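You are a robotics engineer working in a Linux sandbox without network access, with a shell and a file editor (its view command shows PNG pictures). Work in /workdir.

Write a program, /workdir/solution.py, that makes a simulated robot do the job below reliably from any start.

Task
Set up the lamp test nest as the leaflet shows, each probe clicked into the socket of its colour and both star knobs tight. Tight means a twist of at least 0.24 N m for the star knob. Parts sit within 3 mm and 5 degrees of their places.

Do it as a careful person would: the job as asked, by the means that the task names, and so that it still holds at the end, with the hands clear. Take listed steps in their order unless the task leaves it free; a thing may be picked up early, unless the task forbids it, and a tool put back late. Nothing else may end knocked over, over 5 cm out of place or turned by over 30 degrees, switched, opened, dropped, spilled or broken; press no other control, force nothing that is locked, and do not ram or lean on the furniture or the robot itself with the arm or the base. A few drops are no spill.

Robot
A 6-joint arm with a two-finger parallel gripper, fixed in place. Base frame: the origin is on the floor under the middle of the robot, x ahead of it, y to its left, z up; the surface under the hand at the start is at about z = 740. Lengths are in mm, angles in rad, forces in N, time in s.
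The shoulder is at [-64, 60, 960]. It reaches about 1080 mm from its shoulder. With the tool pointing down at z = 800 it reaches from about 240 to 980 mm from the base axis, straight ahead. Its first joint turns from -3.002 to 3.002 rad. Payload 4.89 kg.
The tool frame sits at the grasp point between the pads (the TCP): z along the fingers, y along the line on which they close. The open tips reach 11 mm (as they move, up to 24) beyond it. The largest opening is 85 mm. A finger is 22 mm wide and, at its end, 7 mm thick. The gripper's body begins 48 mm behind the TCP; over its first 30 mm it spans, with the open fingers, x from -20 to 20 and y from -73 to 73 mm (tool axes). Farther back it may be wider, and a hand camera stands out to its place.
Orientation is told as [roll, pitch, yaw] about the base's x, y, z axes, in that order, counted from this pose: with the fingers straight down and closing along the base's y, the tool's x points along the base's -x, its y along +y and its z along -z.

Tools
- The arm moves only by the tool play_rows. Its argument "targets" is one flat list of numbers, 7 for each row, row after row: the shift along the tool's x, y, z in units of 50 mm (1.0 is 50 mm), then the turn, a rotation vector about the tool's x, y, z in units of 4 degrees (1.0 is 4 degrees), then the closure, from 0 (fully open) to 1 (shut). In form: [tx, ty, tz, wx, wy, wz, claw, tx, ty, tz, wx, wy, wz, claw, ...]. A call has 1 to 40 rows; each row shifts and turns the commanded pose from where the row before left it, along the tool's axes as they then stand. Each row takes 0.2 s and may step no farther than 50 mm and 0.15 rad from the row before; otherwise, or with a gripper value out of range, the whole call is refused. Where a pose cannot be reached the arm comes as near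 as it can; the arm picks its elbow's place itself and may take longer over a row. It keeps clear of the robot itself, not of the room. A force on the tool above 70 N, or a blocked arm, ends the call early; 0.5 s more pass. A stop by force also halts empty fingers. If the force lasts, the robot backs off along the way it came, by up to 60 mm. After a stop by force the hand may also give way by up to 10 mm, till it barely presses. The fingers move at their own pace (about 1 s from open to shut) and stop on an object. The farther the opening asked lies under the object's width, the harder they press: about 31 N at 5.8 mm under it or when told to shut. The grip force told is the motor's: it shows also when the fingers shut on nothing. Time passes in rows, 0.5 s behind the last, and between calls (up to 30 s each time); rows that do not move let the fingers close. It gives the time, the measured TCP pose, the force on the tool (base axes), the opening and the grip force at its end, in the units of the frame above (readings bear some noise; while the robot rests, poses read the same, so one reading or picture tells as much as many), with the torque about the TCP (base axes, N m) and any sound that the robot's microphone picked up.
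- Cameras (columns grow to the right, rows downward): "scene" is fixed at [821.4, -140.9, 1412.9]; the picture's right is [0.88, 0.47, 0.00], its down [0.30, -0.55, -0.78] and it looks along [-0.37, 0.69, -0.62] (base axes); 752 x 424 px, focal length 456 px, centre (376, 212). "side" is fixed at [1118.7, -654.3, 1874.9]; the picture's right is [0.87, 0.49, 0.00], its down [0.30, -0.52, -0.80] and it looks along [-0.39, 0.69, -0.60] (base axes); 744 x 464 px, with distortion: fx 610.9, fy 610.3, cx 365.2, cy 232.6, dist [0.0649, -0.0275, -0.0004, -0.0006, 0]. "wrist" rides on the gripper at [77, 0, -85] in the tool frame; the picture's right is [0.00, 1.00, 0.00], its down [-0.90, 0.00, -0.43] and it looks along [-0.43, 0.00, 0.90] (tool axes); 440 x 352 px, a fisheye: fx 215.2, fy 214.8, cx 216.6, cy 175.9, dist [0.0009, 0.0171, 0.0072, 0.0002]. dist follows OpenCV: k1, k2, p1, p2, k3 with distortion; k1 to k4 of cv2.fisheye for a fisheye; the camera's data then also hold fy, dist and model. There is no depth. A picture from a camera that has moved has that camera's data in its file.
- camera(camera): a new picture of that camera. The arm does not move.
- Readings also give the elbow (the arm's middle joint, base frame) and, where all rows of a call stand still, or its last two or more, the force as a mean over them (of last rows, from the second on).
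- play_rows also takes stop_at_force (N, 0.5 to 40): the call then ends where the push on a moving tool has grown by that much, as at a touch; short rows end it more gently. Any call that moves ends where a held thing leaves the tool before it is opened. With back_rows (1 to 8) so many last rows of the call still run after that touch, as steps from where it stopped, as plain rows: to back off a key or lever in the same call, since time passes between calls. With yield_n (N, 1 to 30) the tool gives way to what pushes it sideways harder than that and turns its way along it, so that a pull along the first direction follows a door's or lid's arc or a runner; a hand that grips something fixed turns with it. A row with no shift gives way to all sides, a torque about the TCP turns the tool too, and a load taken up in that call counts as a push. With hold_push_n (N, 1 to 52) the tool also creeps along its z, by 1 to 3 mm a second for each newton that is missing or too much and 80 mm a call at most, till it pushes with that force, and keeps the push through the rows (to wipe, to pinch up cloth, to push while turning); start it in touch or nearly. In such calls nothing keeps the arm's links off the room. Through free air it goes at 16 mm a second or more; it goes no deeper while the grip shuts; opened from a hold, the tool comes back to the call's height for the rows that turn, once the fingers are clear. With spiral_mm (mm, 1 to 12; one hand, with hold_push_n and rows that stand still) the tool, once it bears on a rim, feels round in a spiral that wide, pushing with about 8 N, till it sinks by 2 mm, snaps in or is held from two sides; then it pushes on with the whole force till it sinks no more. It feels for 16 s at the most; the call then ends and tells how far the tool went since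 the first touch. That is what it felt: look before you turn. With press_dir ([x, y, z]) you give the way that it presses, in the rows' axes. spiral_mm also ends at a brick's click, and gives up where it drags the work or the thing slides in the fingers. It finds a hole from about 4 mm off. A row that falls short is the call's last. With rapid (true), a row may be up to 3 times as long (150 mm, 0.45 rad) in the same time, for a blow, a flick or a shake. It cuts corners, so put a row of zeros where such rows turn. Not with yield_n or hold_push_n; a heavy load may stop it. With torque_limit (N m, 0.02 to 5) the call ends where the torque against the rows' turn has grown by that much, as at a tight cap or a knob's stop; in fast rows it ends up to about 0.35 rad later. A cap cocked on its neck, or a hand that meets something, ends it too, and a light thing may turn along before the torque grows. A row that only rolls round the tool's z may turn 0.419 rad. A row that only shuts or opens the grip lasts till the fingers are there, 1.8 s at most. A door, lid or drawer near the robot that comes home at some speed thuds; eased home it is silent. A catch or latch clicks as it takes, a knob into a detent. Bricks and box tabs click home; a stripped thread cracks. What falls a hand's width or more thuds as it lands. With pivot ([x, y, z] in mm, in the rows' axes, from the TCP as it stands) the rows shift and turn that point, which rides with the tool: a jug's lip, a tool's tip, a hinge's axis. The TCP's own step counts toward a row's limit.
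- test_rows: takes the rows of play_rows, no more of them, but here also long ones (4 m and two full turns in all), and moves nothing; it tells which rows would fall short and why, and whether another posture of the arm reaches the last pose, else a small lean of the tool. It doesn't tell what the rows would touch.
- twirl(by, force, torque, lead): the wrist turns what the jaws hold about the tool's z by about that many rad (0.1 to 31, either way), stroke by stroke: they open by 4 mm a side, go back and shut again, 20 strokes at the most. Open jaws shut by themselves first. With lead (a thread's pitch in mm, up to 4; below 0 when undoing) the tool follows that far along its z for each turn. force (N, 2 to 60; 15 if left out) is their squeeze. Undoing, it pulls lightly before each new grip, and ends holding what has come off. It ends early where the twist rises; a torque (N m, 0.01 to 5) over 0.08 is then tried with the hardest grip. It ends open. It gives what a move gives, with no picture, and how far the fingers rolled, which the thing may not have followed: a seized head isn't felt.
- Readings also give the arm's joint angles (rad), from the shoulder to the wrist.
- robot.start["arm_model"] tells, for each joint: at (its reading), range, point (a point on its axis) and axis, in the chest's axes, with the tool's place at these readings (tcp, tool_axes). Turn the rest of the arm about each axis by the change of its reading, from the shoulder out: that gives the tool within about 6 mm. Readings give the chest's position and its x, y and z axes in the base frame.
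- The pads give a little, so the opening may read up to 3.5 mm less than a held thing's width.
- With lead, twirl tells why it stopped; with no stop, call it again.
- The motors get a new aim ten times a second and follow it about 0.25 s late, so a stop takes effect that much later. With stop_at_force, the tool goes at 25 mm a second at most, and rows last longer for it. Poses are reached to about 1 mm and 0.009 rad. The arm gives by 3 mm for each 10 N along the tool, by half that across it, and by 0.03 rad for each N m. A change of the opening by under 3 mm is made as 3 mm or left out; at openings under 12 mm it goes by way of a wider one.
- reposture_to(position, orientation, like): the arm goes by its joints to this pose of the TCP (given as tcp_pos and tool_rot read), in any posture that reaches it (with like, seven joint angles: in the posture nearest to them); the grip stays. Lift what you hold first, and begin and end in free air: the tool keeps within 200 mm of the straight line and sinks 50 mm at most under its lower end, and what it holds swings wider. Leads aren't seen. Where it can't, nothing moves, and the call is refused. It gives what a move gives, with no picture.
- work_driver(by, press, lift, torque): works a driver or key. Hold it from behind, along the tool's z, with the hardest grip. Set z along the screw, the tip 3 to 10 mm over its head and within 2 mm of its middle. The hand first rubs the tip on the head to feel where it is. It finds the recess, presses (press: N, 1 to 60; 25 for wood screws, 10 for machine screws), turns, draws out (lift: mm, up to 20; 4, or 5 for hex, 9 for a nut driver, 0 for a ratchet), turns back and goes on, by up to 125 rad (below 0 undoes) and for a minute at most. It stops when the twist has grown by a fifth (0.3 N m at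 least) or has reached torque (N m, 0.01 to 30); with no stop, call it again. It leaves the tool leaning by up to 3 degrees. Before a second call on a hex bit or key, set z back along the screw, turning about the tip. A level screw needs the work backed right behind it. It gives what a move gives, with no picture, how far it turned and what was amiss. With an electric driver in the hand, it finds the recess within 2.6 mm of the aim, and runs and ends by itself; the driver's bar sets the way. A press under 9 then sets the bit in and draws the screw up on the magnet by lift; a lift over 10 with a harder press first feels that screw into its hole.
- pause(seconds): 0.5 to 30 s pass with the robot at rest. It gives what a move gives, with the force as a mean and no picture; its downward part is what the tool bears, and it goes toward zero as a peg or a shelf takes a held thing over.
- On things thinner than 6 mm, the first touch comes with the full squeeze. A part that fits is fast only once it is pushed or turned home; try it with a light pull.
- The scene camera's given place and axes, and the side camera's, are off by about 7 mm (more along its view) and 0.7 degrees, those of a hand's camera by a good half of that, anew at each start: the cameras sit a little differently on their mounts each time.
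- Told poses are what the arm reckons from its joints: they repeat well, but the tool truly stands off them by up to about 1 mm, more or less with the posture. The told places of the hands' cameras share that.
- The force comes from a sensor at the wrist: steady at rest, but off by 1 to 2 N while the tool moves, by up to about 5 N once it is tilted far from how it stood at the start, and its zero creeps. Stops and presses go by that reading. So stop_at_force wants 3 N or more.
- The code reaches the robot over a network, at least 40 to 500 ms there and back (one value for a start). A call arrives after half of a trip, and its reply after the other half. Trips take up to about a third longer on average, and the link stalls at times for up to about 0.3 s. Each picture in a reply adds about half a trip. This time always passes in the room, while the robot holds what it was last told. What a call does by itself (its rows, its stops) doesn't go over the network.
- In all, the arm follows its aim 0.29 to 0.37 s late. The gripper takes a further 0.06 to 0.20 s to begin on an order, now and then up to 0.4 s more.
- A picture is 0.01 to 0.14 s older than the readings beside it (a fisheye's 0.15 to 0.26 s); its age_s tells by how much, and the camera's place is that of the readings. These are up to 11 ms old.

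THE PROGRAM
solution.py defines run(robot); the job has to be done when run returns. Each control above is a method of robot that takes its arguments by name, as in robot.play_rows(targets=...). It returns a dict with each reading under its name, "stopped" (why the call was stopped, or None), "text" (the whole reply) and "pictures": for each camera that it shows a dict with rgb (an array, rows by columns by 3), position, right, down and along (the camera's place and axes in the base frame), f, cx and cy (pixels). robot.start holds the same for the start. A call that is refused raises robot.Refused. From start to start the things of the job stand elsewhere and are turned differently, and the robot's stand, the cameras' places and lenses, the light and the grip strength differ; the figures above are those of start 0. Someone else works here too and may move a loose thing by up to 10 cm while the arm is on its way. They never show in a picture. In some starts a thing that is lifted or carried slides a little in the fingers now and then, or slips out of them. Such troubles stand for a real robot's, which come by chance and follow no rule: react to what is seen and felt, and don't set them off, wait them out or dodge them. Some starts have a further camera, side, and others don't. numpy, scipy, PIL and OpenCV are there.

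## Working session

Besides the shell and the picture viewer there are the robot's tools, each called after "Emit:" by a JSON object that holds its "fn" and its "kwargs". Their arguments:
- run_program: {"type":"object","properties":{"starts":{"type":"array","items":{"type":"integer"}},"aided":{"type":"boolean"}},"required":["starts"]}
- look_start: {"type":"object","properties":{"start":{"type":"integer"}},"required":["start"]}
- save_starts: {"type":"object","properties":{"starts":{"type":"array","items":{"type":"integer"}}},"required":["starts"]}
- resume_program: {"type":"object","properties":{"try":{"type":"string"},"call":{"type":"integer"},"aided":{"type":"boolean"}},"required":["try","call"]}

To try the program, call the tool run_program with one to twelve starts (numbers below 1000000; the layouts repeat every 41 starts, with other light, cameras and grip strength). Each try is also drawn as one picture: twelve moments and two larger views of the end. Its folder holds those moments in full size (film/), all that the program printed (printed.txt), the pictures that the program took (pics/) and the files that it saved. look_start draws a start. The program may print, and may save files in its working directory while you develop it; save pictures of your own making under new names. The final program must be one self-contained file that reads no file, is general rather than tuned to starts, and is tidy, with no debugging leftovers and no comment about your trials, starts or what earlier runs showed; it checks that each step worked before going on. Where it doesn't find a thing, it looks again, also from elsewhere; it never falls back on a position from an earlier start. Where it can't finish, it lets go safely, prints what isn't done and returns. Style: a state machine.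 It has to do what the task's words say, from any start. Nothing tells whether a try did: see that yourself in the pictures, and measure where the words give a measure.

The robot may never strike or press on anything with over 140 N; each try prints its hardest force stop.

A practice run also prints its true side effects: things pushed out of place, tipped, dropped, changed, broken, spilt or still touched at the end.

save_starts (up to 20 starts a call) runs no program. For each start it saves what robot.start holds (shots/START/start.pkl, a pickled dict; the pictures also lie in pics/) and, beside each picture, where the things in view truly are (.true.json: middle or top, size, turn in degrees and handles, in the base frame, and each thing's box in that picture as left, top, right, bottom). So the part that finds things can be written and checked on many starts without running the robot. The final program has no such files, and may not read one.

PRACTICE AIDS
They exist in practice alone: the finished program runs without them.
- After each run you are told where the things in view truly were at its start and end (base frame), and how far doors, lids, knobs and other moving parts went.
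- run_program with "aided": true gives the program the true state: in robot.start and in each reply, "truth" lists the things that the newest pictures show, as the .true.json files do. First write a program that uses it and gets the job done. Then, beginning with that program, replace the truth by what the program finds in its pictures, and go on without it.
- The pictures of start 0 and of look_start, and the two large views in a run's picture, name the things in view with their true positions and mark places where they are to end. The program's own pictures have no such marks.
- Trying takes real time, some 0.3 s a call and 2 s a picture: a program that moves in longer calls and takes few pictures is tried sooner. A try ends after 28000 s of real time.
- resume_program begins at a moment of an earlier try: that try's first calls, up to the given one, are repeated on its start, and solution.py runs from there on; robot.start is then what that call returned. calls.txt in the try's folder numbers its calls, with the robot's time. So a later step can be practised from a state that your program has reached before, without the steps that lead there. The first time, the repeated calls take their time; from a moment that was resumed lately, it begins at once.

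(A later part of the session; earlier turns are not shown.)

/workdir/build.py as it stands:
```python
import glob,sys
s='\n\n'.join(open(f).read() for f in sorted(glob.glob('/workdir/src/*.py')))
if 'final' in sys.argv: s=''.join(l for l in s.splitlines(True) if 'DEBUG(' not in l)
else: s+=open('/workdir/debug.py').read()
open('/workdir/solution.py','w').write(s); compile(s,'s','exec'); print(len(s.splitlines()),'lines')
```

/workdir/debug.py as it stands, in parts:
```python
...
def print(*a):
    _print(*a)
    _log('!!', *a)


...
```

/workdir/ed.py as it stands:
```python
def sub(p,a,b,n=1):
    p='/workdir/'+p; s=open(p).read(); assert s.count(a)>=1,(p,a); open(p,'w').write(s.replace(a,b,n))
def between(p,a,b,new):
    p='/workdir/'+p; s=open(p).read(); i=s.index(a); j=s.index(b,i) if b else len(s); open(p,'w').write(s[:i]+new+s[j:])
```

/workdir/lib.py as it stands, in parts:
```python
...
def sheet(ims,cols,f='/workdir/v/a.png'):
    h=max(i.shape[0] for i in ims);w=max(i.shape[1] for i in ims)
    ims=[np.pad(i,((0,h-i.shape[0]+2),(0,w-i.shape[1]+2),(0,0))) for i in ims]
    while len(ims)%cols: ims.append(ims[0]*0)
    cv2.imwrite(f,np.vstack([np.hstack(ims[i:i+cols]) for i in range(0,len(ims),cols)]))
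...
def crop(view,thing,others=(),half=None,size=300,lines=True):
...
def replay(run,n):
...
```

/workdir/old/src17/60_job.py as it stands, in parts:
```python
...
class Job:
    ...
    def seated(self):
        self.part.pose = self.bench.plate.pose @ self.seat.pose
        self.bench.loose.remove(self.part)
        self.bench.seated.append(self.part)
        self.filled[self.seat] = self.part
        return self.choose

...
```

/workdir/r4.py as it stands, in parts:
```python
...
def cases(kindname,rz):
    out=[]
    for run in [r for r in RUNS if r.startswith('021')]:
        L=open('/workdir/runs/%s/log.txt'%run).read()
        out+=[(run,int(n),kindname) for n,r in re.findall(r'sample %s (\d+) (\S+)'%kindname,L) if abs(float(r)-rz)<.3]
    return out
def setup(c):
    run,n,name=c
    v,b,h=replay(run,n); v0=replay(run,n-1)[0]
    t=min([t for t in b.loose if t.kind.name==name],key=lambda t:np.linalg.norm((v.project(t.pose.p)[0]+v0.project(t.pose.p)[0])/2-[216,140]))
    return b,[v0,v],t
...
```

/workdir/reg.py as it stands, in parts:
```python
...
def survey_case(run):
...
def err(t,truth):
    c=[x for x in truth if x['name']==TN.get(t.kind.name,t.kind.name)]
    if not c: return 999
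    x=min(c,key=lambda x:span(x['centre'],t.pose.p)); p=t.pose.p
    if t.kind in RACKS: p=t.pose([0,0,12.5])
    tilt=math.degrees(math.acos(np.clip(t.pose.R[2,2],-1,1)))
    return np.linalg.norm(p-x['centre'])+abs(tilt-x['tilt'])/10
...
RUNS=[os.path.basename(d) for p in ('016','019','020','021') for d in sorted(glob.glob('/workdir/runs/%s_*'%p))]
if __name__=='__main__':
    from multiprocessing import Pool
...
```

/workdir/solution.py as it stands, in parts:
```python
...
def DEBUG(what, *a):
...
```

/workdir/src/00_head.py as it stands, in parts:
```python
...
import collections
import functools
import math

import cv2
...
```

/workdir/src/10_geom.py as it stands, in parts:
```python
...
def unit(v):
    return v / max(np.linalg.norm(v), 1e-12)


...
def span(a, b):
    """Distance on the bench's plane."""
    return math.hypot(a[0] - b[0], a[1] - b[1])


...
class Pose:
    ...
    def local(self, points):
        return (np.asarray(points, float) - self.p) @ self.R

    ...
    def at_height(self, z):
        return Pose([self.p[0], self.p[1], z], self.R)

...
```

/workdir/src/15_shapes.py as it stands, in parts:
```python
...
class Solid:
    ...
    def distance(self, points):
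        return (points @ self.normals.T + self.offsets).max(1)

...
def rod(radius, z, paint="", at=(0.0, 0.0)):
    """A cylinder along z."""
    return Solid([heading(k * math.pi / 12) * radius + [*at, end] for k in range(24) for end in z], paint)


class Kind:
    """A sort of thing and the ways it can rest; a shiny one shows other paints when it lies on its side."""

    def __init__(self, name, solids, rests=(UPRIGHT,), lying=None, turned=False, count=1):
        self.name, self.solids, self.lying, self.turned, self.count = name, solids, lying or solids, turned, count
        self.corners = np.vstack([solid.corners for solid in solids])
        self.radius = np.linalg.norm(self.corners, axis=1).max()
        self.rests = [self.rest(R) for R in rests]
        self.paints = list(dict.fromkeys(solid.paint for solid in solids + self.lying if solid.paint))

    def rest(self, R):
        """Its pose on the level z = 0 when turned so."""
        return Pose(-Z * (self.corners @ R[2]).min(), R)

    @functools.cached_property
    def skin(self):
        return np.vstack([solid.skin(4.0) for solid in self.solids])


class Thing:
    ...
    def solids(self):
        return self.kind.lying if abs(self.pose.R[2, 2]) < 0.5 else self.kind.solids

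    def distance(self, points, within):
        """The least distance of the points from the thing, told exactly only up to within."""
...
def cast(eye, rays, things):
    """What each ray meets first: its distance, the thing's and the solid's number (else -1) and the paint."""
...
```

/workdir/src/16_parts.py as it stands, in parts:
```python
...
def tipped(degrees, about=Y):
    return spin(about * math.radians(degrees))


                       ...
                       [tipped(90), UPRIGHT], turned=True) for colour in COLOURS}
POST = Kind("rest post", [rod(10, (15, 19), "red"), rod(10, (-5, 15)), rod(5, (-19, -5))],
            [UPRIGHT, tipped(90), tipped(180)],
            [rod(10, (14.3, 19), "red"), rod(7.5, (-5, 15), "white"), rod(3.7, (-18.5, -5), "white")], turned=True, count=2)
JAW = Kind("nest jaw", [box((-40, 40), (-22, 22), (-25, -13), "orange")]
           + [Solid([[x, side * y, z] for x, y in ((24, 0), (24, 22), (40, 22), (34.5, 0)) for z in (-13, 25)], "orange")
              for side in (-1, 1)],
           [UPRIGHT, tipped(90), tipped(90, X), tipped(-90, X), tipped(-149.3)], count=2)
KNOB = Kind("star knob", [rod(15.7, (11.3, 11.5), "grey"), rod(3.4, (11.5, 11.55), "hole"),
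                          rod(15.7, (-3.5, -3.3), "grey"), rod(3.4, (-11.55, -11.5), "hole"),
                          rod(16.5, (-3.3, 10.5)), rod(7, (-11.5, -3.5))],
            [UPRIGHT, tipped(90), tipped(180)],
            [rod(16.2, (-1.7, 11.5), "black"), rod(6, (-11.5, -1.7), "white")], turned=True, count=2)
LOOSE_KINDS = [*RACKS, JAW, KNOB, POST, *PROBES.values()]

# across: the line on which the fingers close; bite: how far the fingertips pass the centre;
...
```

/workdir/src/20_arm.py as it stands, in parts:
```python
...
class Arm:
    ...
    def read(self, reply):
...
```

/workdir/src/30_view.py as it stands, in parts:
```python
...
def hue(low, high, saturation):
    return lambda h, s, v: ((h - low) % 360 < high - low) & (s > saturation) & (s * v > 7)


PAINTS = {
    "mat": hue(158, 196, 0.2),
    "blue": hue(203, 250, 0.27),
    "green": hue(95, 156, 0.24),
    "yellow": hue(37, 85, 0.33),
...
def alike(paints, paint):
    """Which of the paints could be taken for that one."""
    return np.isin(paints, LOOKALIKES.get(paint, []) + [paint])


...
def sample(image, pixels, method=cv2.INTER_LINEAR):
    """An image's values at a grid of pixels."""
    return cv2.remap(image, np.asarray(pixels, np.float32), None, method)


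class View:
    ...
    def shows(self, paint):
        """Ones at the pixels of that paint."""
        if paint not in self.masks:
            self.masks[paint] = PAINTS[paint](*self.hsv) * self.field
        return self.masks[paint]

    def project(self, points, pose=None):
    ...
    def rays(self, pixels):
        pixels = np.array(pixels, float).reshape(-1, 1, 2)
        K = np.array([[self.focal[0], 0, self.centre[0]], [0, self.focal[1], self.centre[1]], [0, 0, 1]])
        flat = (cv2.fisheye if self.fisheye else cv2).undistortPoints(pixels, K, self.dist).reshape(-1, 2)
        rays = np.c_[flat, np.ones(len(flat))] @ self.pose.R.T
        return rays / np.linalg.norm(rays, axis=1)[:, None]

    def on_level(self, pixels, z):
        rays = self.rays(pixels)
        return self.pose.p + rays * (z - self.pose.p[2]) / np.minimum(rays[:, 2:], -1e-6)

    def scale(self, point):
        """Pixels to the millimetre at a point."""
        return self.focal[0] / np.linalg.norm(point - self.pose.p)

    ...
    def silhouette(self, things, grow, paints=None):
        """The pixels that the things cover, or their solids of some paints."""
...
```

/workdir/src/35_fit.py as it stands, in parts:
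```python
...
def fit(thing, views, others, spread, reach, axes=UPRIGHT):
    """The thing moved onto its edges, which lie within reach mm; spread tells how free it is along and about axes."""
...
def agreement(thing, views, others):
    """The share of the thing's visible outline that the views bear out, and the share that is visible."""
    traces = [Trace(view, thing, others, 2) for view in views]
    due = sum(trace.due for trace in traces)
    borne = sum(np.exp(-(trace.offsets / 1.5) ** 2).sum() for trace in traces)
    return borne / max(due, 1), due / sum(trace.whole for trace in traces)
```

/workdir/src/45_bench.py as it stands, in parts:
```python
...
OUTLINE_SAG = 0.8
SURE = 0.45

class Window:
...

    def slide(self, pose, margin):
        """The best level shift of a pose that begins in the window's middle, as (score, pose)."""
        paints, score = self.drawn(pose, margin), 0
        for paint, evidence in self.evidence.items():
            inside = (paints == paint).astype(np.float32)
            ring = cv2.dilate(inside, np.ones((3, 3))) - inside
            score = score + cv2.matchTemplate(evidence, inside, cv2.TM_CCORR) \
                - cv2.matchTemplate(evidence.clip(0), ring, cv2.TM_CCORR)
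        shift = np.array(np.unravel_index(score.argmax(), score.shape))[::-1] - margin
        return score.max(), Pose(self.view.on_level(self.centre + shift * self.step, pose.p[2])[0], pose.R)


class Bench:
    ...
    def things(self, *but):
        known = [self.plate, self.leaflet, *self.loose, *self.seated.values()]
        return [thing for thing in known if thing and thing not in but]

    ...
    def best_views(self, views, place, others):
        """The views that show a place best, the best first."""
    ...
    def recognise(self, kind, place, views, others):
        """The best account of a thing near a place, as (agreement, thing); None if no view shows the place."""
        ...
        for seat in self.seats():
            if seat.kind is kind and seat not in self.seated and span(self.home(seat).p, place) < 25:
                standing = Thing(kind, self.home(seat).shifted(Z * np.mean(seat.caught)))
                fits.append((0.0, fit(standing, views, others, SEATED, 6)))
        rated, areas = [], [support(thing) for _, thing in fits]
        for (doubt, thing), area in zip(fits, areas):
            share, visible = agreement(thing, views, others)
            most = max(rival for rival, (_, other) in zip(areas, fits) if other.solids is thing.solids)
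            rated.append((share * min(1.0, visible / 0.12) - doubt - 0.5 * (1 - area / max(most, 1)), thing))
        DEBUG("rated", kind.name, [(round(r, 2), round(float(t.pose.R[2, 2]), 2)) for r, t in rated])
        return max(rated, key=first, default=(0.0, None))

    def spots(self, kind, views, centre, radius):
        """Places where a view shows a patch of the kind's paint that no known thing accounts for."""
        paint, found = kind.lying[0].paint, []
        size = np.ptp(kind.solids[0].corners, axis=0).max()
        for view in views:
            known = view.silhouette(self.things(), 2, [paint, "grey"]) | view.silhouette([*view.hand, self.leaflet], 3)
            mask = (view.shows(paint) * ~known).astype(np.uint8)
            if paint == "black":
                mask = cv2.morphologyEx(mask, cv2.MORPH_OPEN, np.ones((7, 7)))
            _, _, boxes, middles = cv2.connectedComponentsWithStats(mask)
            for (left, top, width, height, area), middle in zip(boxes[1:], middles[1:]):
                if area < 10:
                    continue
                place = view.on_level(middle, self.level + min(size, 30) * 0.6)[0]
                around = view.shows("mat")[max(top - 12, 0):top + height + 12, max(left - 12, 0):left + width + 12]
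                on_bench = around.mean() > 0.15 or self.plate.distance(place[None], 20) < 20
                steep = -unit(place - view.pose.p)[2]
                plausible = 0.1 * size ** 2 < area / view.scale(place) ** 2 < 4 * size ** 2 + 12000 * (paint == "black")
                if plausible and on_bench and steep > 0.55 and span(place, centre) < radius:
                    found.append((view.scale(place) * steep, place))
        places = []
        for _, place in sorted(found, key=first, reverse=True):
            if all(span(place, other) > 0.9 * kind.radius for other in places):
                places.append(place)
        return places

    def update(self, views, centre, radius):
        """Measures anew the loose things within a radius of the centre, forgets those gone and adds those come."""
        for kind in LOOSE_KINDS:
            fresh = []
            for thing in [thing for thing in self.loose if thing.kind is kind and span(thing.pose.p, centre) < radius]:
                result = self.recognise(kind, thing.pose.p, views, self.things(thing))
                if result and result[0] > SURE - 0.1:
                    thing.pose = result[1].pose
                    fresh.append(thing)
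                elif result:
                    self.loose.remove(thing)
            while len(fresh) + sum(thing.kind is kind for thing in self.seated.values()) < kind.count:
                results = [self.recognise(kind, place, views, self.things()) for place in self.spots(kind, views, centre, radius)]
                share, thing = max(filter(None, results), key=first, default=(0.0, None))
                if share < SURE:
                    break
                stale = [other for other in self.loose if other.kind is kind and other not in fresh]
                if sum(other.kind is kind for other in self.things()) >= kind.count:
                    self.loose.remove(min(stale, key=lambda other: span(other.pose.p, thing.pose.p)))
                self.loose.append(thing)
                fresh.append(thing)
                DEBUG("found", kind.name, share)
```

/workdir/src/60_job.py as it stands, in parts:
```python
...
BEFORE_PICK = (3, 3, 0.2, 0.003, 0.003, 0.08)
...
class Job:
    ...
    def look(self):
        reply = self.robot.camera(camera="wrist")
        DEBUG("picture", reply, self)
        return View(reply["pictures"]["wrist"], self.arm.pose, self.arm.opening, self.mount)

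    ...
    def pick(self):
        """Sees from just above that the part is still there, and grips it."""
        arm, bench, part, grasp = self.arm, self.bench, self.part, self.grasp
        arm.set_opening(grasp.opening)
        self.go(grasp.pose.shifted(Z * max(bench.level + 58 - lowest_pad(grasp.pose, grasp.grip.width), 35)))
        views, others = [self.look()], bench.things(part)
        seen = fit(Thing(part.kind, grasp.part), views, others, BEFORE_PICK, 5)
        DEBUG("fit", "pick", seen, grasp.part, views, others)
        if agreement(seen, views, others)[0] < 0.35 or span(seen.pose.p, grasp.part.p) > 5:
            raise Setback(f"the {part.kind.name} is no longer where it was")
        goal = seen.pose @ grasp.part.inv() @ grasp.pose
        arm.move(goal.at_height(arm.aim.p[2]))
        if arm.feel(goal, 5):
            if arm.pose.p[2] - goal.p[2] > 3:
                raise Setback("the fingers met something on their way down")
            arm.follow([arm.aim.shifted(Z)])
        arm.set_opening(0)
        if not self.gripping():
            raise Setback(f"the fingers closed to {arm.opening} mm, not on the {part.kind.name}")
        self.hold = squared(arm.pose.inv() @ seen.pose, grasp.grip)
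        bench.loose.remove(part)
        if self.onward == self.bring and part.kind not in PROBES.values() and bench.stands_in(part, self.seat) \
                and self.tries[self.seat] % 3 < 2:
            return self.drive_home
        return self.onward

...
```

View /workdir/v/a.png

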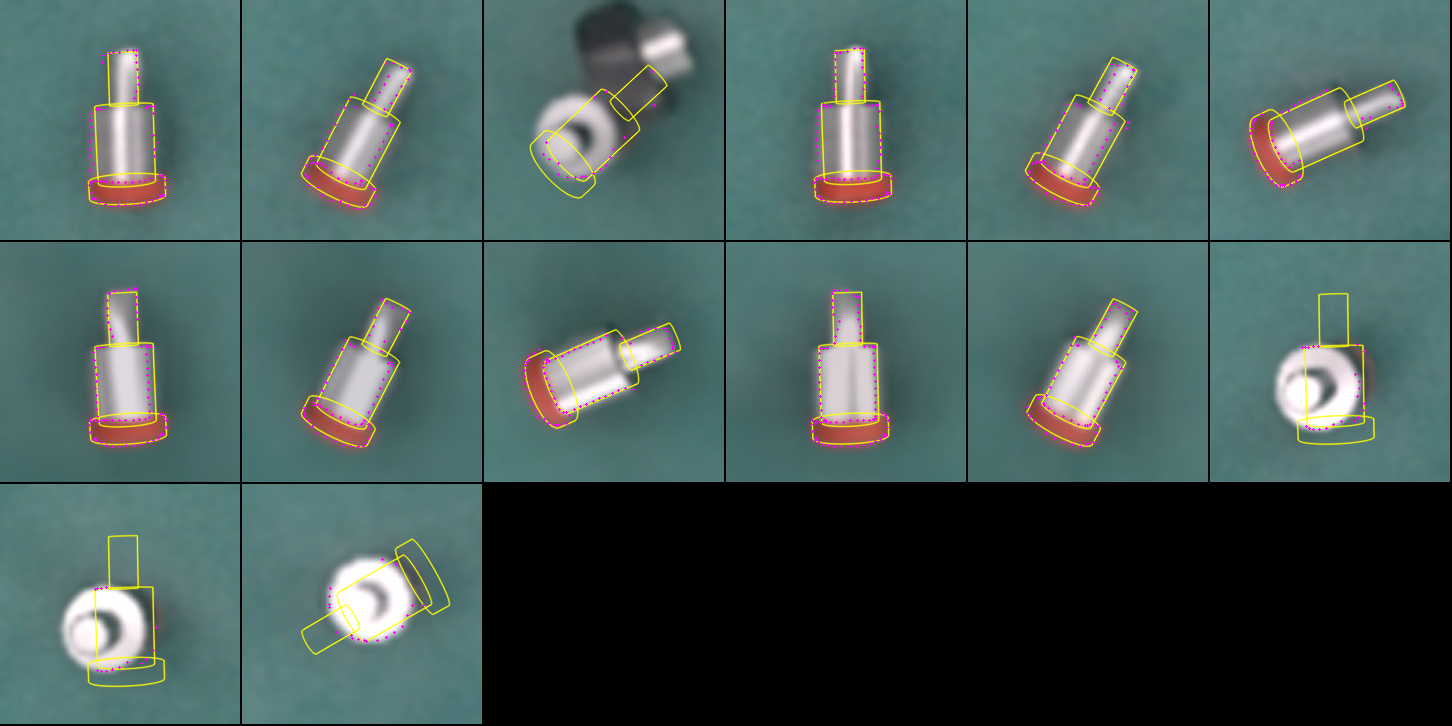

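```bash
cd /workdir; grep -n "lying\|\.paints\|\.solids" src/*.py | grep -v "^src/16" | cut -c1-190; grep -A3 -B3 "no longer" runs/021_start10{25,60,63,64,65}/log.txt | cut -c1-230 | head -50
```

```text
src/15_shapes.py:45:    def __init__(self, name, solids, rests=(UPRIGHT,), lying=None, turned=False, count=1):
src/15_shapes.py:46:        self.name, self.solids, self.lying, self.turned, self.count = name, solids, lying or solids, turned, count
src/15_shapes.py:50:        self.paints = list(dict.fromkeys(solid.paint for solid in solids + self.lying if solid.paint))
src/15_shapes.py:58:        return np.vstack([solid.skin(4.0) for solid in self.solids])
src/15_shapes.py:67:        return self.kind.lying if abs(self.pose.R[2, 2]) < 0.5 else self.kind.solids
src/15_shapes.py:72:        for solid in self.kind.solids:
src/15_shapes.py:92:            for index, solid in enumerate(thing.solids):
src/30_view.py:111:            for solid in thing.solids:
src/35_fit.py:9:        paints = np.array([solid.paint for solid in thing.solids])[pieces]
src/35_fit.py:28:        for piece, solid in enumerate(thing.solids):
src/45_bench.py:23:                         * ~alike(self.sight.paint, paint).reshape(blocked.shape) for paint in kind.paints}
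src/45_bench.py:159:            most = max(rival for rival, (_, other) in zip(areas, fits) if other.solids is thing.solids)
src/45_bench.py:166:        paint, found = kind.lying[0].paint, []
src/45_bench.py:167:        size = np.ptp(kind.solids[0].corners, axis=0).max()
src/50_plan.py:15:    solids = fingers(opening).solids
src/50_plan.py:27:    return np.vstack([solid.corners for opening in (width, width + 9) for solid in fingers(round(opening)).solids[:2]])
src/50_plan.py:156:        lying = thing.kind.turned and abs(thing.pose.R[2, 2]) <= 0.9
src/50_plan.py:157:        shifts, backs = (range(-15, 16, 3), (0, 2.5)) if lying else ((0,), (0, 2.5, 6))
runs/021_start1025/log.txt-   sample rest post 46 0.0 0.5988378916863267
runs/021_start1025/log.txt-PICK rest post t=273 cpu=31 wall=243 at [566.3 239.6 752.3] tilt 90 | grasp c1.5 lean 45 o34 w20 | put c1.3 lean 45 o34 lay_aside
runs/021_start1025/log.txt-   fit pick rest post #47 d=[-2.7  0.5 -0. ] rot=[0.  0.  0.4] agree 0.32 vis 0.73
runs/021_start1025/log.txt:!! scramble the rest post is no longer where it was
runs/021_start1025/log.txt-      rated #49 nest jaw [(0.8, 1.0), (0.31, 1.0), (0.24, -0.86), (-0.02, -0.86)]
runs/021_start1025/log.txt-      rated #49 green probe [(0.77, 0.0), (0.52, 0.0), (-0.15, 1.0)]
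runs/021_start1025/log.txt-PICK nest jaw t=288 cpu=33 wall=255 at [673.2 571.7 765.8] tilt 0 | grasp c3.3 lean 35 o24 w14 | put c2.3 lean 55 o24 lay_aside
--
runs/021_start1060/log.txt-PICK rest post t=287 cpu=25 wall=229 at [600.1  20.  752.6] tilt 90 | grasp c1.5 lean 45 o34 w20 | put c1.3 lean 45 o34 lay_aside
runs/021_start1060/log.txt-   fit pick rest post #47 d=[-3.8  2.3 -0. ] rot=[0.  0.  3.2] agree 0.34 vis 0.75
runs/021_start1060/log.txt-   truth pick rest post true-expected [-0.  -0.1 -2.6] true-fit [ 4.4 -0.1 -2.6] tilt 90 fit 90.1 exp 90.1 yaw -119.0 fit 152.9
runs/021_start1060/log.txt:!! scramble the rest post is no longer where it was
runs/021_start1060/log.txt-      rated #49 nest jaw [(0.87, 1.0), (0.32, 1.0), (0.23, -0.86), (0.18, -0.86)]
runs/021_start1060/log.txt-PICK nest jaw t=302 cpu=27 wall=239 at [548.2 179.  766.8] tilt 0 | grasp c4.2 lean 55 o28 w14 | put c1.3 lean 35 o28 lay_aside
runs/021_start1060/log.txt-   fit pick nest jaw #50 d=[ 1.3  0.6 -0.1] rot=[0.  0.  0.3] agree 0.75 vis 0.46
--
runs/021_start1063/log.txt-PICK rest post t=243 cpu=36 wall=231 at [ 98.6 565.  752.2] tilt 90 | grasp c1.5 lean 45 o34 w20 | put c1.3 lean 45 o34 lay_aside
runs/021_start1063/log.txt-   fit pick rest post #43 d=[ 0.8 -1.8 -0. ] rot=[-0.  0. -1.] agree 0.29 vis 0.73
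runs/021_start1063/log.txt-   truth pick rest post true-expected [ 0.3 -2.6 -2.2] true-fit [ 1.4 -1.  -2.2] tilt 90 fit 90.1 exp 90.1 yaw -30.0 fit -120.7
runs/021_start1063/log.txt:!! scramble the rest post is no longer where it was
runs/021_start1063/log.txt-      rated #45 nest jaw [(0.86, 1.0), (0.36, 1.0), (0.3, -0.86), (0.08, 0.01)]
runs/021_start1063/log.txt-PICK nest jaw t=256 cpu=38 wall=241 at [291.  395.8 765.1] tilt 0 | grasp c3.3 lean 35 o24 w14 | put c2.4 lean 55 o24 lay_aside
runs/021_start1063/log.txt-   fit pick nest jaw #46 d=[ 0.4  0.2 -0.1] rot=[-0.2  0.   0. ] agree 0.94 vis 0.61
--
runs/021_start1064/log.txt-PICK rest post t=271 cpu=29 wall=238 at [203.7 530.7 751.9] tilt 90 | grasp c1.5 lean 45 o34 w20 | put c1.3 lean 45 o34 lay_aside
runs/021_start1064/log.txt-   fit pick rest post #47 d=[-1.9  0.  -0. ] rot=[-0.  0. -1.] agree 0.33 vis 0.74
runs/021_start1064/log.txt-   truth pick rest post true-expected [ 0.4  0.1 -1.9] true-fit [ 2.1 -0.9 -1.9] tilt 90 fit 90.3 exp 90.3 yaw 120.0 fit -150.8
runs/021_start1064/log.txt:!! scramble the rest post is no longer where it was
runs/021_start1064/log.txt-      rated #49 nest jaw [(0.87, 1.0), (0.31, 1.0), (0.3, -0.86), (0.09, 0.0)]
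runs/021_start1064/log.txt-!! no pair nest jaw
runs/021_start1064/log.txt-      rated #51 nest jaw [(0.9, 1.0), (0.42, 1.0), (0.42, -0.86), (0.25, -0.86)]
--
runs/021_start1065/log.txt-   sample rest post 46 -0.0 0.6423015988846287
runs/021_start1065/log.txt-PICK rest post t=242 cpu=29 wall=218 at [276.2 516.9 753. ] tilt 90 | grasp c1.5 lean 45 o34 w20 | put c1.3 lean 45 o34 lay_aside
runs/021_start1065/log.txt-   fit pick rest post #47 d=[-2.4 -0.4 -0. ] rot=[-0.   0.  -2.2] agree 0.32 vis 0.73
runs/021_start1065/log.txt:!! scramble the rest post is no longer where it was
runs/021_start1065/log.txt-      rated #49 nest jaw [(0.9, 1.0), (0.43, 1.0), (0.32, -0.86), (0.11, -0.0)]
runs/021_start1065/log.txt-      rated #49 blue probe [(0.78, 0.0), (0.53, 0.0), (-0.16, 1.0)]
runs/021_start1065/log.txt-PICK nest jaw t=256 cpu=32 wall=228 at [712.4 446.1 764.5] tilt 0 | grasp c3.3 lean 35 o24 w14 | put c2.3 lean 55 o24 lay_aside
```

```bash
cd /workdir; cat > r3.py <<'E'
from r4 import *
ims=[]
for run,n in (('021_start1025',47),('021_start1060',47),('021_start1063',43),('021_start1064',47),('021_start1065',47),('021_start1059',47)):
    v,b,h=replay(run,n); t=[t for t in b.loose if t.kind is POST and abs(t.pose.R[2,2])<.5][0]
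    t2=Thing(POST,t.pose.at_height(b.level+10))
    f=fit(t2,[v],b.things(t),BEFORE_PICK,5); print(agreement(f,[v],b.things(t)),f.pose.p-t.pose.p)
    ims.append(crop(v,f,size=240,lines=False)); ims.append(crop(v,f,size=240))
    m=np.dstack([v.shows('white'),v.shows('mat'),v.shows('red')]); c=v.project(f.pose.p)[0].astype(int); hf=int(t.kind.radius*v.scale(f.pose.p)*1.3+4)
    ims.append(cv2.resize(np.uint8(m*255)[c[1]-hf:c[1]+hf,c[0]-hf:c[0]+hf],(240,240),interpolation=0))
sheet(ims,6)
E
python3 r3.py; grep -h -A1 "fit pick rest post" runs/019*/log.txt runs/020*/log.txt | grep -B1 "tilt 90" | cut -c1-170
```

```text
(np.float64(0.3245289433285796), np.float64(0.7407407407407407)) [-0.43 -0.76 -1.88]
(np.float64(0.2933998255806346), np.float64(0.7426900584795322)) [-2.    1.11 -1.24]
(np.float64(0.2800556165771616), np.float64(0.726027397260274)) [ 1.99  0.46 -2.37]
(np.float64(0.3472180576173418), np.float64(0.7417218543046358)) [ 0.92  1.52 -1.65]
(np.float64(0.2960633368436628), np.float64(0.7337662337662337)) [ 2.9   1.42 -3.83]
(np.float64(0.35538651497091533), np.float64(0.7371794871794872)) [ 1.24 -0.7  -2.01]
   fit pick rest post #49 d=[-0.4  0.4  0. ] rot=[-0.  -0.  -0.9] agree 0.56 vis 0.80
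   truth pick rest post true-expected [ 0.4 -0.6 -0.3] true-fit [-0.2 -0.5 -0.3] tilt 90 fit 90.2 exp 90.2 yaw 47.0 fit -45.0
--
   fit pick rest post #52 d=[ 0.9  0.1 -0. ] rot=[ 0.  -0.   0.3] agree 0.82 vis 0.76
   truth pick rest post true-expected [ 1.4 -0.6 -0.4] true-fit [ 0.5 -0.2 -0.4] tilt 90 fit 89.8 exp 89.8 yaw -60.0 fit 30.6
--
   fit pick rest post #47 d=[-0.9  0.4 -0. ] rot=[-0.  0. -1.] agree 0.60 vis 0.80
   truth pick rest post true-expected [-0.9  0.2 -0.7] true-fit [-1.2 -0.8 -0.7] tilt 90 fit 90.0 exp 90.0 yaw -14.0 fit -103.7
--
   fit pick rest post #52 d=[0.9 0.9 0. ] rot=[-0.   0.   0.8] agree 0.50 vis 0.80
   truth pick rest post true-expected [ 0.2 -2.2 -1. ] true-fit [-0.8 -1.5 -1. ] tilt 90 fit 89.7 exp 89.7 yaw -15.0 fit 75.0
--
   fit pick rest post #55 d=[-0.2 -0.8 -0. ] rot=[ 0.  -0.   1.2] agree 0.82 vis 0.75
   truth pick rest post true-expected [ 0.4 -1.7 -1. ] true-fit [ 1.  -1.1 -1. ] tilt 90 fit 90.0 exp 90.0 yaw -60.0 fit -148.4
--
   fit pick rest post #71 d=[ 0.4  1.3 -0. ] rot=[-0.   0.  -0.6] agree 0.60 vis 0.41
   truth pick rest post true-expected [ 1.2 -0.8 -0.9] true-fit [ 0.  -1.5 -0.9] tilt 90 fit 89.8 exp 89.8 yaw -48.0 fit -46.9
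--
   fit pick rest post #74 d=[ 0.5 -0.1 -0. ] rot=[ 0.  -0.   0.9] agree 0.82 vis 0.75
   truth pick rest post true-expected [ 1.3 -1.3 -1.1] true-fit [ 0.9 -1.  -1.1] tilt 90 fit 89.9 exp 89.9 yaw -60.0 fit 31.4
--
   fit pick rest post #36 d=[0. 0. 0.] rot=[0. 0. 0.] agree 0.00 vis 1.00
   truth pick rest post true-expected [-50.2  45.2  -9.1] true-fit [-50.2  45.2  -9.1] tilt 90 fit 0.0 exp 0.0 yaw -132.0 fit 0.0
--
   fit pick rest post #52 d=[-0.8 -0.1  0. ] rot=[ 0.   0.  -2.8] agree 0.63 vis 0.77
   truth pick rest post true-expected [ 1.   0.4 -0.4] true-fit [ 0.5 -0.2 -0.4] tilt 90 fit 89.7 exp 89.7 yaw -132.0 fit 48.1
--
   fit pick rest post #58 d=[0. 0. 0.] rot=[0. 0. 0.] agree 0.00 vis 1.00
   truth pick rest post true-expected [-37.9  29.9  -9.3] true-fit [-37.9  29.9  -9.3] tilt 90 fit 0.0 exp 0.0 yaw 51.0 fit 0.0
--
   fit pick rest post #63 d=[-1.7  0.1  0. ] rot=[-0.  -0.  -1.9] agree 0.54 vis 0.79
   truth pick rest post true-expected [ 0.3  0.3 -0.5] true-fit [-1.  -0.7 -0.5] tilt 90 fit 89.8 exp 89.7 yaw 51.0 fit 140.7
--
   fit pick rest post #66 d=[ 1.1 -0.1 -0. ] rot=[ 0.  -0.   1.2] agree 0.83 vis 0.77
   truth pick rest post true-expected [ 1.3 -1.9 -0.5] true-fit [ 0.4 -1.3 -0.5] tilt 90 fit 89.8 exp 89.9 yaw -60.0 fit 31.2
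--
   fit pick rest post #51 d=[ 0.3 -0.2 -0. ] rot=[ 0.   0.  -0.8] agree 0.72 vis 0.78
   truth pick rest post true-expected [ 0.6  1.2 -1.7] true-fit [ 0.2  1.  -1.6] tilt 90 fit 89.9 exp 89.9 yaw -157.0 fit -64.8
--
   fit pick rest post #38 d=[ 0.1  0.  -0. ] rot=[-0.   0.  -0.8] agree 0.62 vis 0.78
   truth pick rest post true-expected [-0.2 -0.7 -0.4] true-fit [-0.3 -0.6 -0.4] tilt 90 fit 90.0 exp 90.0 yaw -29.0 fit -114.9
--
   fit pick rest post #41 d=[-0.6  0.6  0. ] rot=[-0. -0. -1.] agree 0.81 vis 0.76
   truth pick rest post true-expected [-0.1  0.3 -0.1] true-fit [ 0.7  0.1 -0.1] tilt 90 fit 90.1 exp 90.1 yaw -120.0 fit 150.1
--
   fit pick rest post #63 d=[2.  1.3 0. ] rot=[ 0.  -0.  -3.8] agree 0.48 vis 0.45
   truth pick rest post true-expected [ 0.8 -0.5 -0.2] true-fit [-1.  -2.  -0.3] tilt 90 fit 86.1 exp 86.1 yaw 83.0 fit -10.4
--
   fit pick rest post #66 d=[ 0.4 -0.4 -0. ] rot=[-0.  -0.   0.4] agree 0.84 vis 0.76
   truth pick rest post true-expected [-0.  -0.2 -0.9] true-fit [-0.5  0.2 -0.9] tilt 90 fit 89.8 exp 89.8 yaw 89.0 fit -0.6
--
   fit pick rest post #71 d=[1.1 0.7 0. ] rot=[0.  0.  0.8] agree 0.72 vis 0.53
   truth pick rest post true-expected [-0.6  0.1 -1.2] true-fit [-1.6 -0.8 -1.2] tilt 90 fit 89.7 exp 89.8 yaw 81.0 fit -9.2
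--
   fit pick rest post #39 d=[0. 0. 0.] rot=[0. 0. 0.] agree 0.00 vis 1.00
   truth pick rest post true-expected [-68.6 -21.8  -9.5] true-fit [-68.6 -21.8  -9.5] tilt 90 fit 0.0 exp 0.0 yaw -73.0 fit -0.0
--
   fit pick rest post #44 d=[1.7 0.6 0.1] rot=[-0.   0.   0.5] agree 0.74 vis 0.54
   truth pick rest post true-expected [-0.4 -0.6 -0.9] true-fit [-2.3 -0.7 -1. ] tilt 90 fit 89.8 exp 89.8 yaw -73.0 fit 18.0
--
   fit pick rest post #44 d=[-0.5  0.3 -0. ] rot=[0. 0. 2.] agree 0.62 vis 0.77
   truth pick rest post true-expected [0.4 0.1 0.2] true-fit [-0.2  0.1  0.2] tilt 90 fit 89.8 exp 89.8 yaw 64.0 fit 154.5
--
   fit pick rest post #42 d=[ 0.3 -0.5 -0. ] rot=[-0.  -0.  -0.3] agree 0.86 vis 0.77
   truth pick rest post true-expected [ 1.5 -0.3 -0. ] true-fit [ 1.  -0.6 -0. ] tilt 90 fit 89.7 exp 89.7 yaw -180.0 fit -90.7
```

View /workdir/v/a.png

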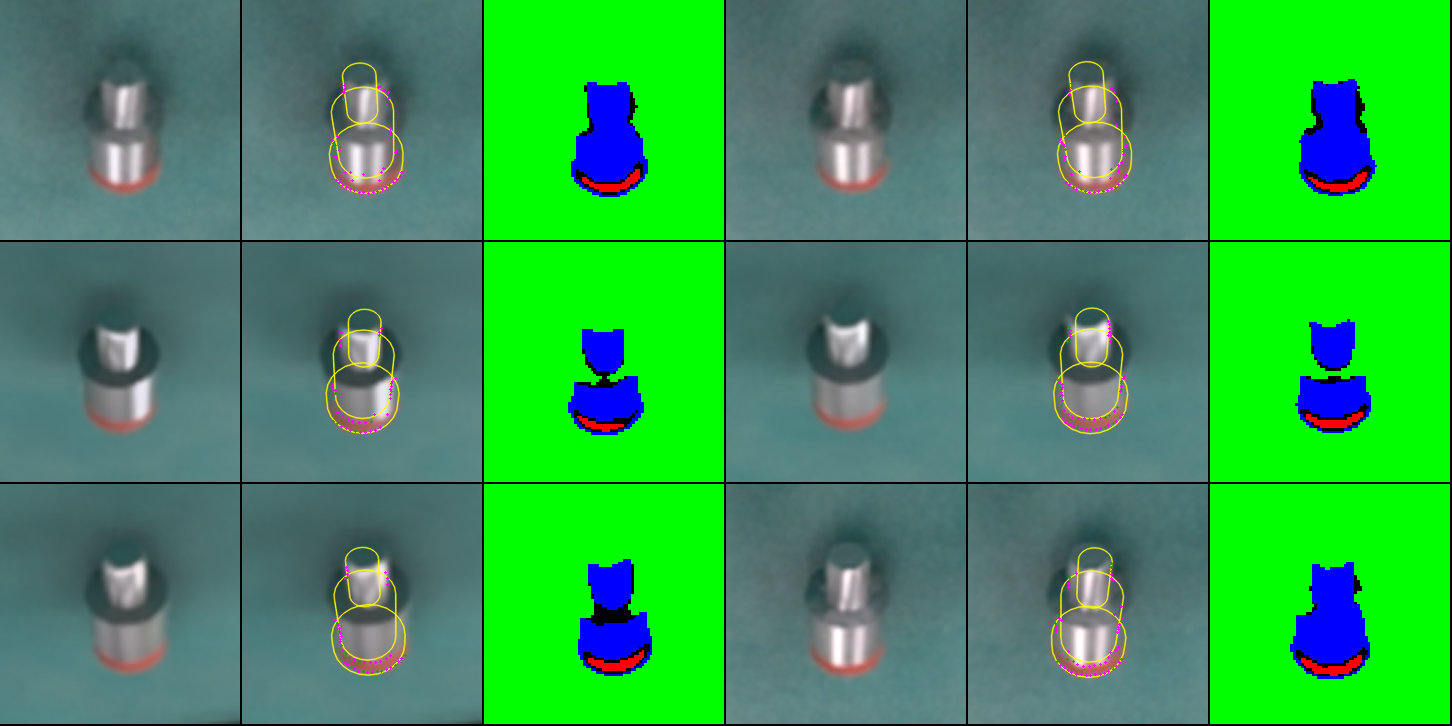

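```bash
cd /workdir; python3 - <<'E'
from ed import *
sub('src/15_shapes.py','''    """A sort of thing and the ways it can rest; a shiny one shows other paints when it lies on its side."""

    def __init__(self, name, solids, rests=(UPRIGHT,), lying=None, turned=False, count=1):
        self.name, self.solids, self.lying, self.turned, self.count = name, solids, lying or solids, turned, count
''','''    """A sort of thing and the ways it can rest; a shiny one shows other paints when lying or inverted."""

    def __init__(self, name, solids, rests=(UPRIGHT,), lying=None, inverted=None, turned=False, count=1):
        self.name, self.solids, self.turned, self.count = name, solids, turned, count
        self.looks = {1: solids, 0: lying or solids, -1: inverted or solids}
''')
sub('src/15_shapes.py','''        self.paints = list(dict.fromkeys(solid.paint for solid in solids + self.lying if solid.paint))
''','''        self.paints = sorted({solid.paint for look in self.looks.values() for solid in look} - {""})
''')
sub('src/15_shapes.py','''        return self.kind.lying if abs(self.pose.R[2, 2]) < 0.5 else self.kind.solids
''','''        return self.kind.looks[round(self.pose.R[2, 2])]
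''')
s=open('src/16_parts.py').read()
a=s.index('POST = Kind'); b=s.index('JAW = Kind')
s=s[:a]+'''POST = Kind("rest post", [rod(10, (15, 19), "red"), rod(10, (-5, 15)), rod(5, (-19, -5))],
            [UPRIGHT, tipped(90), tipped(180)], turned=True, count=2,
            lying=[rod(10, (14.3, 19), "red"), rod(7.5, (-5, 15), "white"), rod(3.7, (-18.5, -5), "white"),
                   rod(7.6, (-5.1, -5)), rod(3.8, (-18.6, -18.5))],
            inverted=[rod(10, (-5.1, -5), "white"), rod(5, (-19.1, -19), "white"), rod(5, (-19, -5)),
                      rod(9.9, (-5, 15)), rod(9.9, (15, 19), "red")])
'''+s[b:]
a=s.index('KNOB = Kind'); b=s.index('LOOSE_KINDS')
s=s[:a]+'''KNOB = Kind("star knob", [rod(15.7, (11.3, 11.5), "grey"), rod(3.4, (11.5, 11.55), "hole"),
                          rod(16.5, (-3.3, 10.5)), rod(7, (-11.5, -3.3))],
            [UPRIGHT, tipped(90), tipped(180)], turned=True, count=2,
            lying=[rod(16.2, (-1.7, 11.5), "black"), rod(6, (-11.5, -1.7), "white")],
            inverted=[rod(15.7, (-3.5, -3.3), "grey"), rod(3.4, (-11.55, -11.5), "hole"),
                      rod(16.5, (-3.3, 11.5)), rod(7, (-11.5, -3.5))])
'''+s[b:]
open('src/16_parts.py','w').write(s)
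sub('src/30_view.py','''    "mat": hue(158, 196, 0.2),
''','''    "mat": hue(158, 196, 0.2),
    "vivid": hue(0, 360, 0.2),
''')
sub('src/45_bench.py','''                         * ~alike(self.sight.paint, paint).reshape(blocked.shape) for paint in kind.paints}
''','''                         * ~alike(self.sight.paint, paint).reshape(blocked.shape) for paint in kind.paints}
        known = (self.sight.owner >= len(view.hand)).reshape(blocked.shape)
        self.ground = np.where(known, sample(view.field, pixels), sample(view.shows("vivid"), pixels))
''')
sub('src/45_bench.py','''    def slide(self, pose, margin):''','''    def framed(self, pose):
        """The share of the ground round the thing that shows the mat, a coloured part or something known."""
        owner = cast(self.view.pose.p, self.rays.reshape(-1, 3), [Thing(self.kind, pose)]).owner
        inside = (owner == 0).reshape(self.ground.shape).astype(np.uint8)
        ring = cv2.dilate(inside, np.ones((7, 7))) > cv2.dilate(inside, np.ones((3, 3)))
        return self.ground[ring].sum() / max(ring.sum(), 1)

    def slide(self, pose, margin):''')
sub('src/45_bench.py','''            rated.append((share * min(1.0, visible / 0.12) - doubt - 0.5 * (1 - area / max(most, 1)), thing))
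''','''            doubt += 0.5 * min(1 - area / max(most, 1), 2)
            doubt += 1.5 * max(0.85 - max(window.framed(thing.pose) for window in windows), 0)
            rated.append((share * min(1.0, visible / 0.12) - doubt, thing))
''')
sub('src/60_job.py','agreement(seen, views, others)[0] < 0.35 or','agreement(seen, views, others)[0] < 0.28 or')
s=open('src/45_bench.py').read()
a=s.index('    def spots('); b=s.index('        places = []\n')
s=s[:a]+'''    def spots(self, kind, views, centre, radius):
        """Places where a view shows a patch of the kind's main paints that no known thing accounts for."""
        size, found = np.ptp(kind.solids[0].corners, axis=0).max(), []
        for view, paint in itertools.product(views, {look[0].paint.replace("grey", "black") for look in kind.looks.values()}):
            known = view.silhouette(self.things(), 2, None if paint == "white" else [paint, "grey"])
            mask = (view.shows(paint) * ~known * ~view.silhouette([*view.hand, self.leaflet], 3)).astype(np.uint8)
            if paint in ("black", "white"):
                mask = cv2.morphologyEx(mask, cv2.MORPH_OPEN, np.ones((7, 7)))
            _, _, boxes, middles = cv2.connectedComponentsWithStats(mask)
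            for (left, top, width, height, area), middle in zip(boxes[1:], middles[1:]):
                if area < 10:
                    continue
                place = view.on_level(middle, self.level + min(size, 30) * 0.6)[0]
                around = view.shows("mat")[max(top - 12, 0):top + height + 12, max(left - 12, 0):left + width + 12]
                on_bench = around.mean() > 0.15 or self.plate.distance(place[None], 20) < 20
                steep = -unit(place - view.pose.p)[2]
                plausible = 0.1 * size ** 2 < area / view.scale(place) ** 2 < 4 * size ** 2 + 12000 * (paint == "black")
                if plausible and on_bench and steep > 0.55 and span(place, centre) < radius:
                    found.append((view.scale(place) * steep, place))
'''+s[b:]
open('src/45_bench.py','w').write(s)
sub('src/00_head.py','import functools\n','import functools\nimport itertools\n')
E
cat > r3.py <<'E'
from r4 import *
ims=[]
for c in cases('rest post',0)[::2]+cases('rest post',-1):
    b,vs,t=setup(c); r=b.recognise(t.kind,t.pose.p,vs,b.things(t))
    b.loose.remove(t); n=len(b.loose); b.update(vs,t.pose.p,150)
    print(c,round(r[0],2),[ (x.kind.name,round(x.pose.R[2,2],1),round(span(x.pose.p,r[1].pose.p))) for x in b.loose if span(x.pose.p,t.pose.p)<100])
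    ims.append(crop(vs[1],r[1],size=240))
for run,n in (('021_start1025',47),('021_start1063',43),('021_start1064',47),('021_start1065',47)):
    v,b,h=replay(run,n); t=[t for t in b.loose if t.kind is POST and abs(t.pose.R[2,2])<.5][0]
    t2=Thing(POST,t.pose.at_height(b.level+10))
    f=fit(t2,[v],b.things(t),BEFORE_PICK,5); print(agreement(f,[v],b.things(t)),f.pose.p-t.pose.p)
    ims.append(crop(v,f,size=240))
sheet(ims[::1],6)
E
export OMP_NUM_THREADS=1 OPENBLAS_NUM_THREADS=1; python3 r3.py; time python3 reg.py
```

```text
('021_start1025', 42, 'rest post') 0.56 [('rest post', np.float64(0.0), 0)]
('021_start1025', 46, 'rest post') 0.62 [('rest post', np.float64(-0.0), 0)]
('021_start1028', 31, 'rest post') 0.71 [('star knob', np.float64(-0.0), 25), ('rest post', np.float64(-1.0), 0)]
('021_start1059', 42, 'rest post') 0.61 [('rest post', np.float64(0.0), 0)]
('021_start1059', 46, 'rest post') 0.62 [('rest post', np.float64(-0.0), 0)]
('021_start1060', 44, 'rest post') 0.53 [('rest post', np.float64(0.0), 0)]
('021_start1063', 38, 'rest post') 0.55 [('rest post', np.float64(0.0), 0)]
('021_start1063', 42, 'rest post') 0.63 [('rest post', np.float64(0.0), 0)]
('021_start1064', 44, 'rest post') 0.72 [('rest post', np.float64(0.0), 0)]
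('021_start1065', 42, 'rest post') 0.63 [('rest post', np.float64(0.0), 0)]
('021_start1065', 46, 'rest post') 0.67 [('rest post', np.float64(0.0), 0)]
('021_start1059', 49, 'rest post') 0.69 [('rest post', np.float64(-1.0), 0)]
('021_start1059', 51, 'rest post') 0.72 [('rest post', np.float64(-1.0), 0)]
('021_start1059', 53, 'rest post') 0.79 [('rest post', np.float64(-1.0), 0)]
(np.float64(0.40231364399334296), np.float64(0.66875)) [-0.21 -1.13 -1.89]
(np.float64(0.4459041224257879), np.float64(0.6458333333333334)) [ 2.66  1.58 -2.37]
(np.float64(0.4960725329728294), np.float64(0.6490066225165563)) [ 0.46  1.1  -1.64]
(np.float64(0.4270003987593776), np.float64(0.6493506493506493)) [ 3.05  2.44 -3.8 ]
016_start1 15s bad [] missing []
016_start19 13s bad [] missing []
016_start2 16s bad ['star knob:16'] missing []
016_start24 16s bad [] missing []
016_start27 16s bad [] missing []
016_start36 12s bad [] missing []
016_start7 10s bad [] missing []
016_start8 14s bad [] missing []
019_start1029 13s bad [] missing []
019_start1031 14s bad [] missing []
019_start1034 15s bad [] missing []
019_start1036 16s bad [] missing []
019_start1037 17s bad [] missing []
019_start1038 17s bad [] missing []
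019_start1039 16s bad [] missing []
019_start1040 14s bad [] missing []
019_start1041 13s bad [] missing []
019_start1042 11s bad [] missing []
019_start1043 14s bad [] missing []
019_start24 13s bad [] missing []
020_start1045 11s bad [] missing []
020_start1046 15s bad [] missing []
020_start1047 10s bad [] missing []
020_start1048 14s bad [] missing []
020_start1050 15s bad [] missing []
020_start1051 17s bad [] missing []
020_start1053 12s bad [] missing []
020_start1054 13s bad [] missing []
020_start1055 14s bad [] missing []
020_start1056 8s bad [] missing []
020_start1057 11s bad [] missing []
020_start1058 13s bad [] missing []
021_start1025 12s bad [] missing []
021_start1028 10s bad [] missing []
021_start1059 12s bad [] missing []
021_start1060 8s bad [] missing []
021_start1062 12s bad [] missing []
021_start1063 17s bad [] missing ['green probe']
021_start1064 11s bad [] missing []
021_start1065 11s bad [] missing []
real	4m34.571s
user	8m53.662s
sys	0m1.574s
```

```bash
cd /workdir; cat > r2.py <<'E'
from reg import *
def cands(run):
    b,vs,truth=survey_case(run); out=[]
    b.update(vs,b.plate.pose.p,750)
    for t in b.loose:
        r=b.recognise(t.kind,t.pose.p,vs,b.things(t)); bv=b.best_views(vs,t.pose.p,b.things(t))
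        if r[0]<.58 or err(t,truth)>5: out.append((run,'T'+t.kind.name,r[0],err(t,truth),agreement(t,bv,b.things(t)),len(bv),b.plate.pose.local(t.pose.p)[:2],crop(bv[0],t,b.things(t),size=150)))
    for kind in LOOSE_KINDS:
        for place in b.spots(kind,vs,b.plate.pose.p,750):
            r=b.recognise(kind,place,vs,b.things())
            if r and r[0]>0.3:
                t=r[1]; bv=b.best_views(vs,place,b.things())
                out.append((run,kind.name,r[0],err(t,truth),agreement(t,bv,b.things()),len(bv),b.plate.pose.local(t.pose.p)[:2],crop(bv[0],t,b.things(),size=150)))
    return out
if __name__=='__main__':
    from multiprocessing import Pool
    with Pool(2) as p: res=sum(p.map(cands,RUNS,1),[])
    ims=[]
    for run,k,r,e,ag,n,uv,im in sorted(res,key=lambda x:(x[1][0]=='T',-x[2])):
        cv2.putText(im,'%s %.2f e%.0f %s'%(k[:5],r,e,run[9:]),(2,12),0,.38,(0,0,255) if e>5 else (0,255,0),1); cv2.putText(im,'v%.2f n%d %d,%d'%(ag[1],n,*uv),(2,146),0,.4,(255,255,255),1); ims.append(im)
    print(len(ims)); sheet(ims[:70],10)
E
export OMP_NUM_THREADS=1 OPENBLAS_NUM_THREADS=1; time python3 r2.py
```

```text
27
real	6m56.984s
user	13m39.144s
sys	0m1.472s
```

View /workdir/v/a.png

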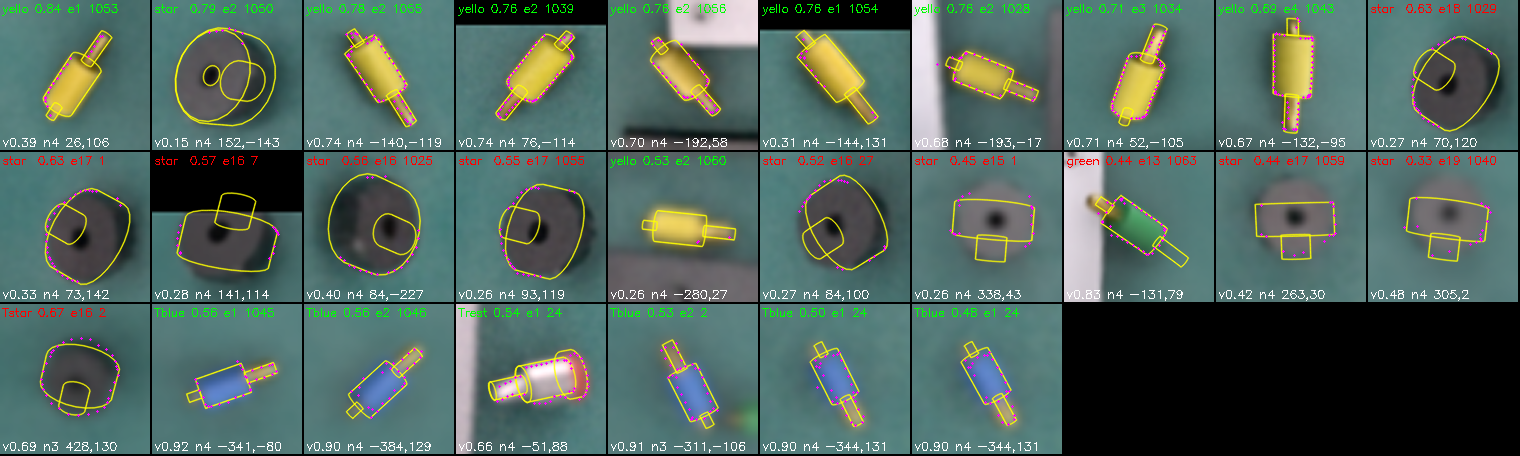

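```bash
cd /workdir; python3 - <<'E'
from ed import *
sub('src/45_bench.py','SURE = 0.45','SURE = 0.42\nFARTHEST_MOVE = 130.0')
sub('src/45_bench.py','''        size, found = np.ptp(kind.solids[0].corners, axis=0).max(), []
        for view, paint in itertools.product(views, {look[0].paint.replace("grey", "black") for look in kind.looks.values()}):
            known = view.silhouette(self.things(), 2, None if paint == "white" else [paint, "grey"])
            mask = (view.shows(paint) * ~known * ~view.silhouette([*view.hand, self.leaflet], 3)).astype(np.uint8)
''','''        size, found = np.ptp(kind.solids[0].corners, axis=0).max(), []
        paints = sorted({look[0].paint.replace("grey", "black") for look in kind.looks.values()})
        twins = [thing for thing in self.things() if thing.kind is kind]
        for view, paint in itertools.product(views, paints):
            known = view.silhouette(self.things(), 2, None if paint == "white" else [paint, "grey"])
            known |= view.silhouette([*view.hand, self.leaflet, *twins], 3)
            mask = (view.shows(paint) * ~known).astype(np.uint8)
''')
s=open('src/45_bench.py').read()
a=s.index('    def update(')
s=s[:a]+'''    def update(self, views, centre, radius):
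        """Measures anew the loose things within a radius of the centre, forgets those gone and adds those come."""
        for kind in LOOSE_KINDS:
            fresh = [thing for thing in self.seated.values() if thing.kind is kind]
            for thing in [thing for thing in self.loose if thing.kind is kind and span(thing.pose.p, centre) < radius]:
                result = self.recognise(kind, thing.pose.p, views, self.things(thing))
                if result and result[0] > SURE - 0.08:
                    thing.pose = result[1].pose
                    fresh.append(thing)
                elif result:
                    self.loose.remove(thing)
            while len(fresh) < kind.count:
                thing = self.discover(kind, views, centre, radius, fresh)
                if not thing:
                    break
                stale = [other for other in self.loose if other.kind is kind and other not in fresh
                         and span(other.pose.p, thing.pose.p) < FARTHEST_MOVE]
                if stale and sum(other.kind is kind for other in self.things()) >= kind.count:
                    self.loose.remove(min(stale, key=lambda other: span(other.pose.p, thing.pose.p)))
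                self.loose.append(thing)
                fresh.append(thing)

    def discover(self, kind, views, centre, radius, twins):
        """The surest thing of a kind, other than its twins, that the views show within a radius of the centre."""
        results = [self.recognise(kind, place, views, self.things()) for place in self.spots(kind, views, centre, radius)]
        sure = [(share, thing) for share, thing in filter(None, results)
                if share > SURE and all(span(thing.pose.p, twin.pose.p) > 0.7 * kind.radius for twin in twins)]
        DEBUG("found", kind.name, [round(share, 2) for share, _ in sure]) if sure else None
        return max(sure, key=first)[1] if sure else None
'''
open('src/45_bench.py','w').write(s)
E
python3 build.py; cp solution.py old/dev19.py; export OMP_NUM_THREADS=1 OPENBLAS_NUM_THREADS=1; python3 reg.py 1063 start2 1046 1048 1031 1029
```

```text
1784 lines
016_start2 13s bad ['star knob:16'] missing []
016_start24 14s bad [] missing []
016_start27 13s bad [] missing []
019_start1029 11s bad [] missing []
019_start1031 13s bad [] missing []
019_start24 12s bad [] missing []
020_start1046 14s bad [] missing []
020_start1048 13s bad [] missing []
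021_start1063 17s bad ['green probe:13'] missing []
```

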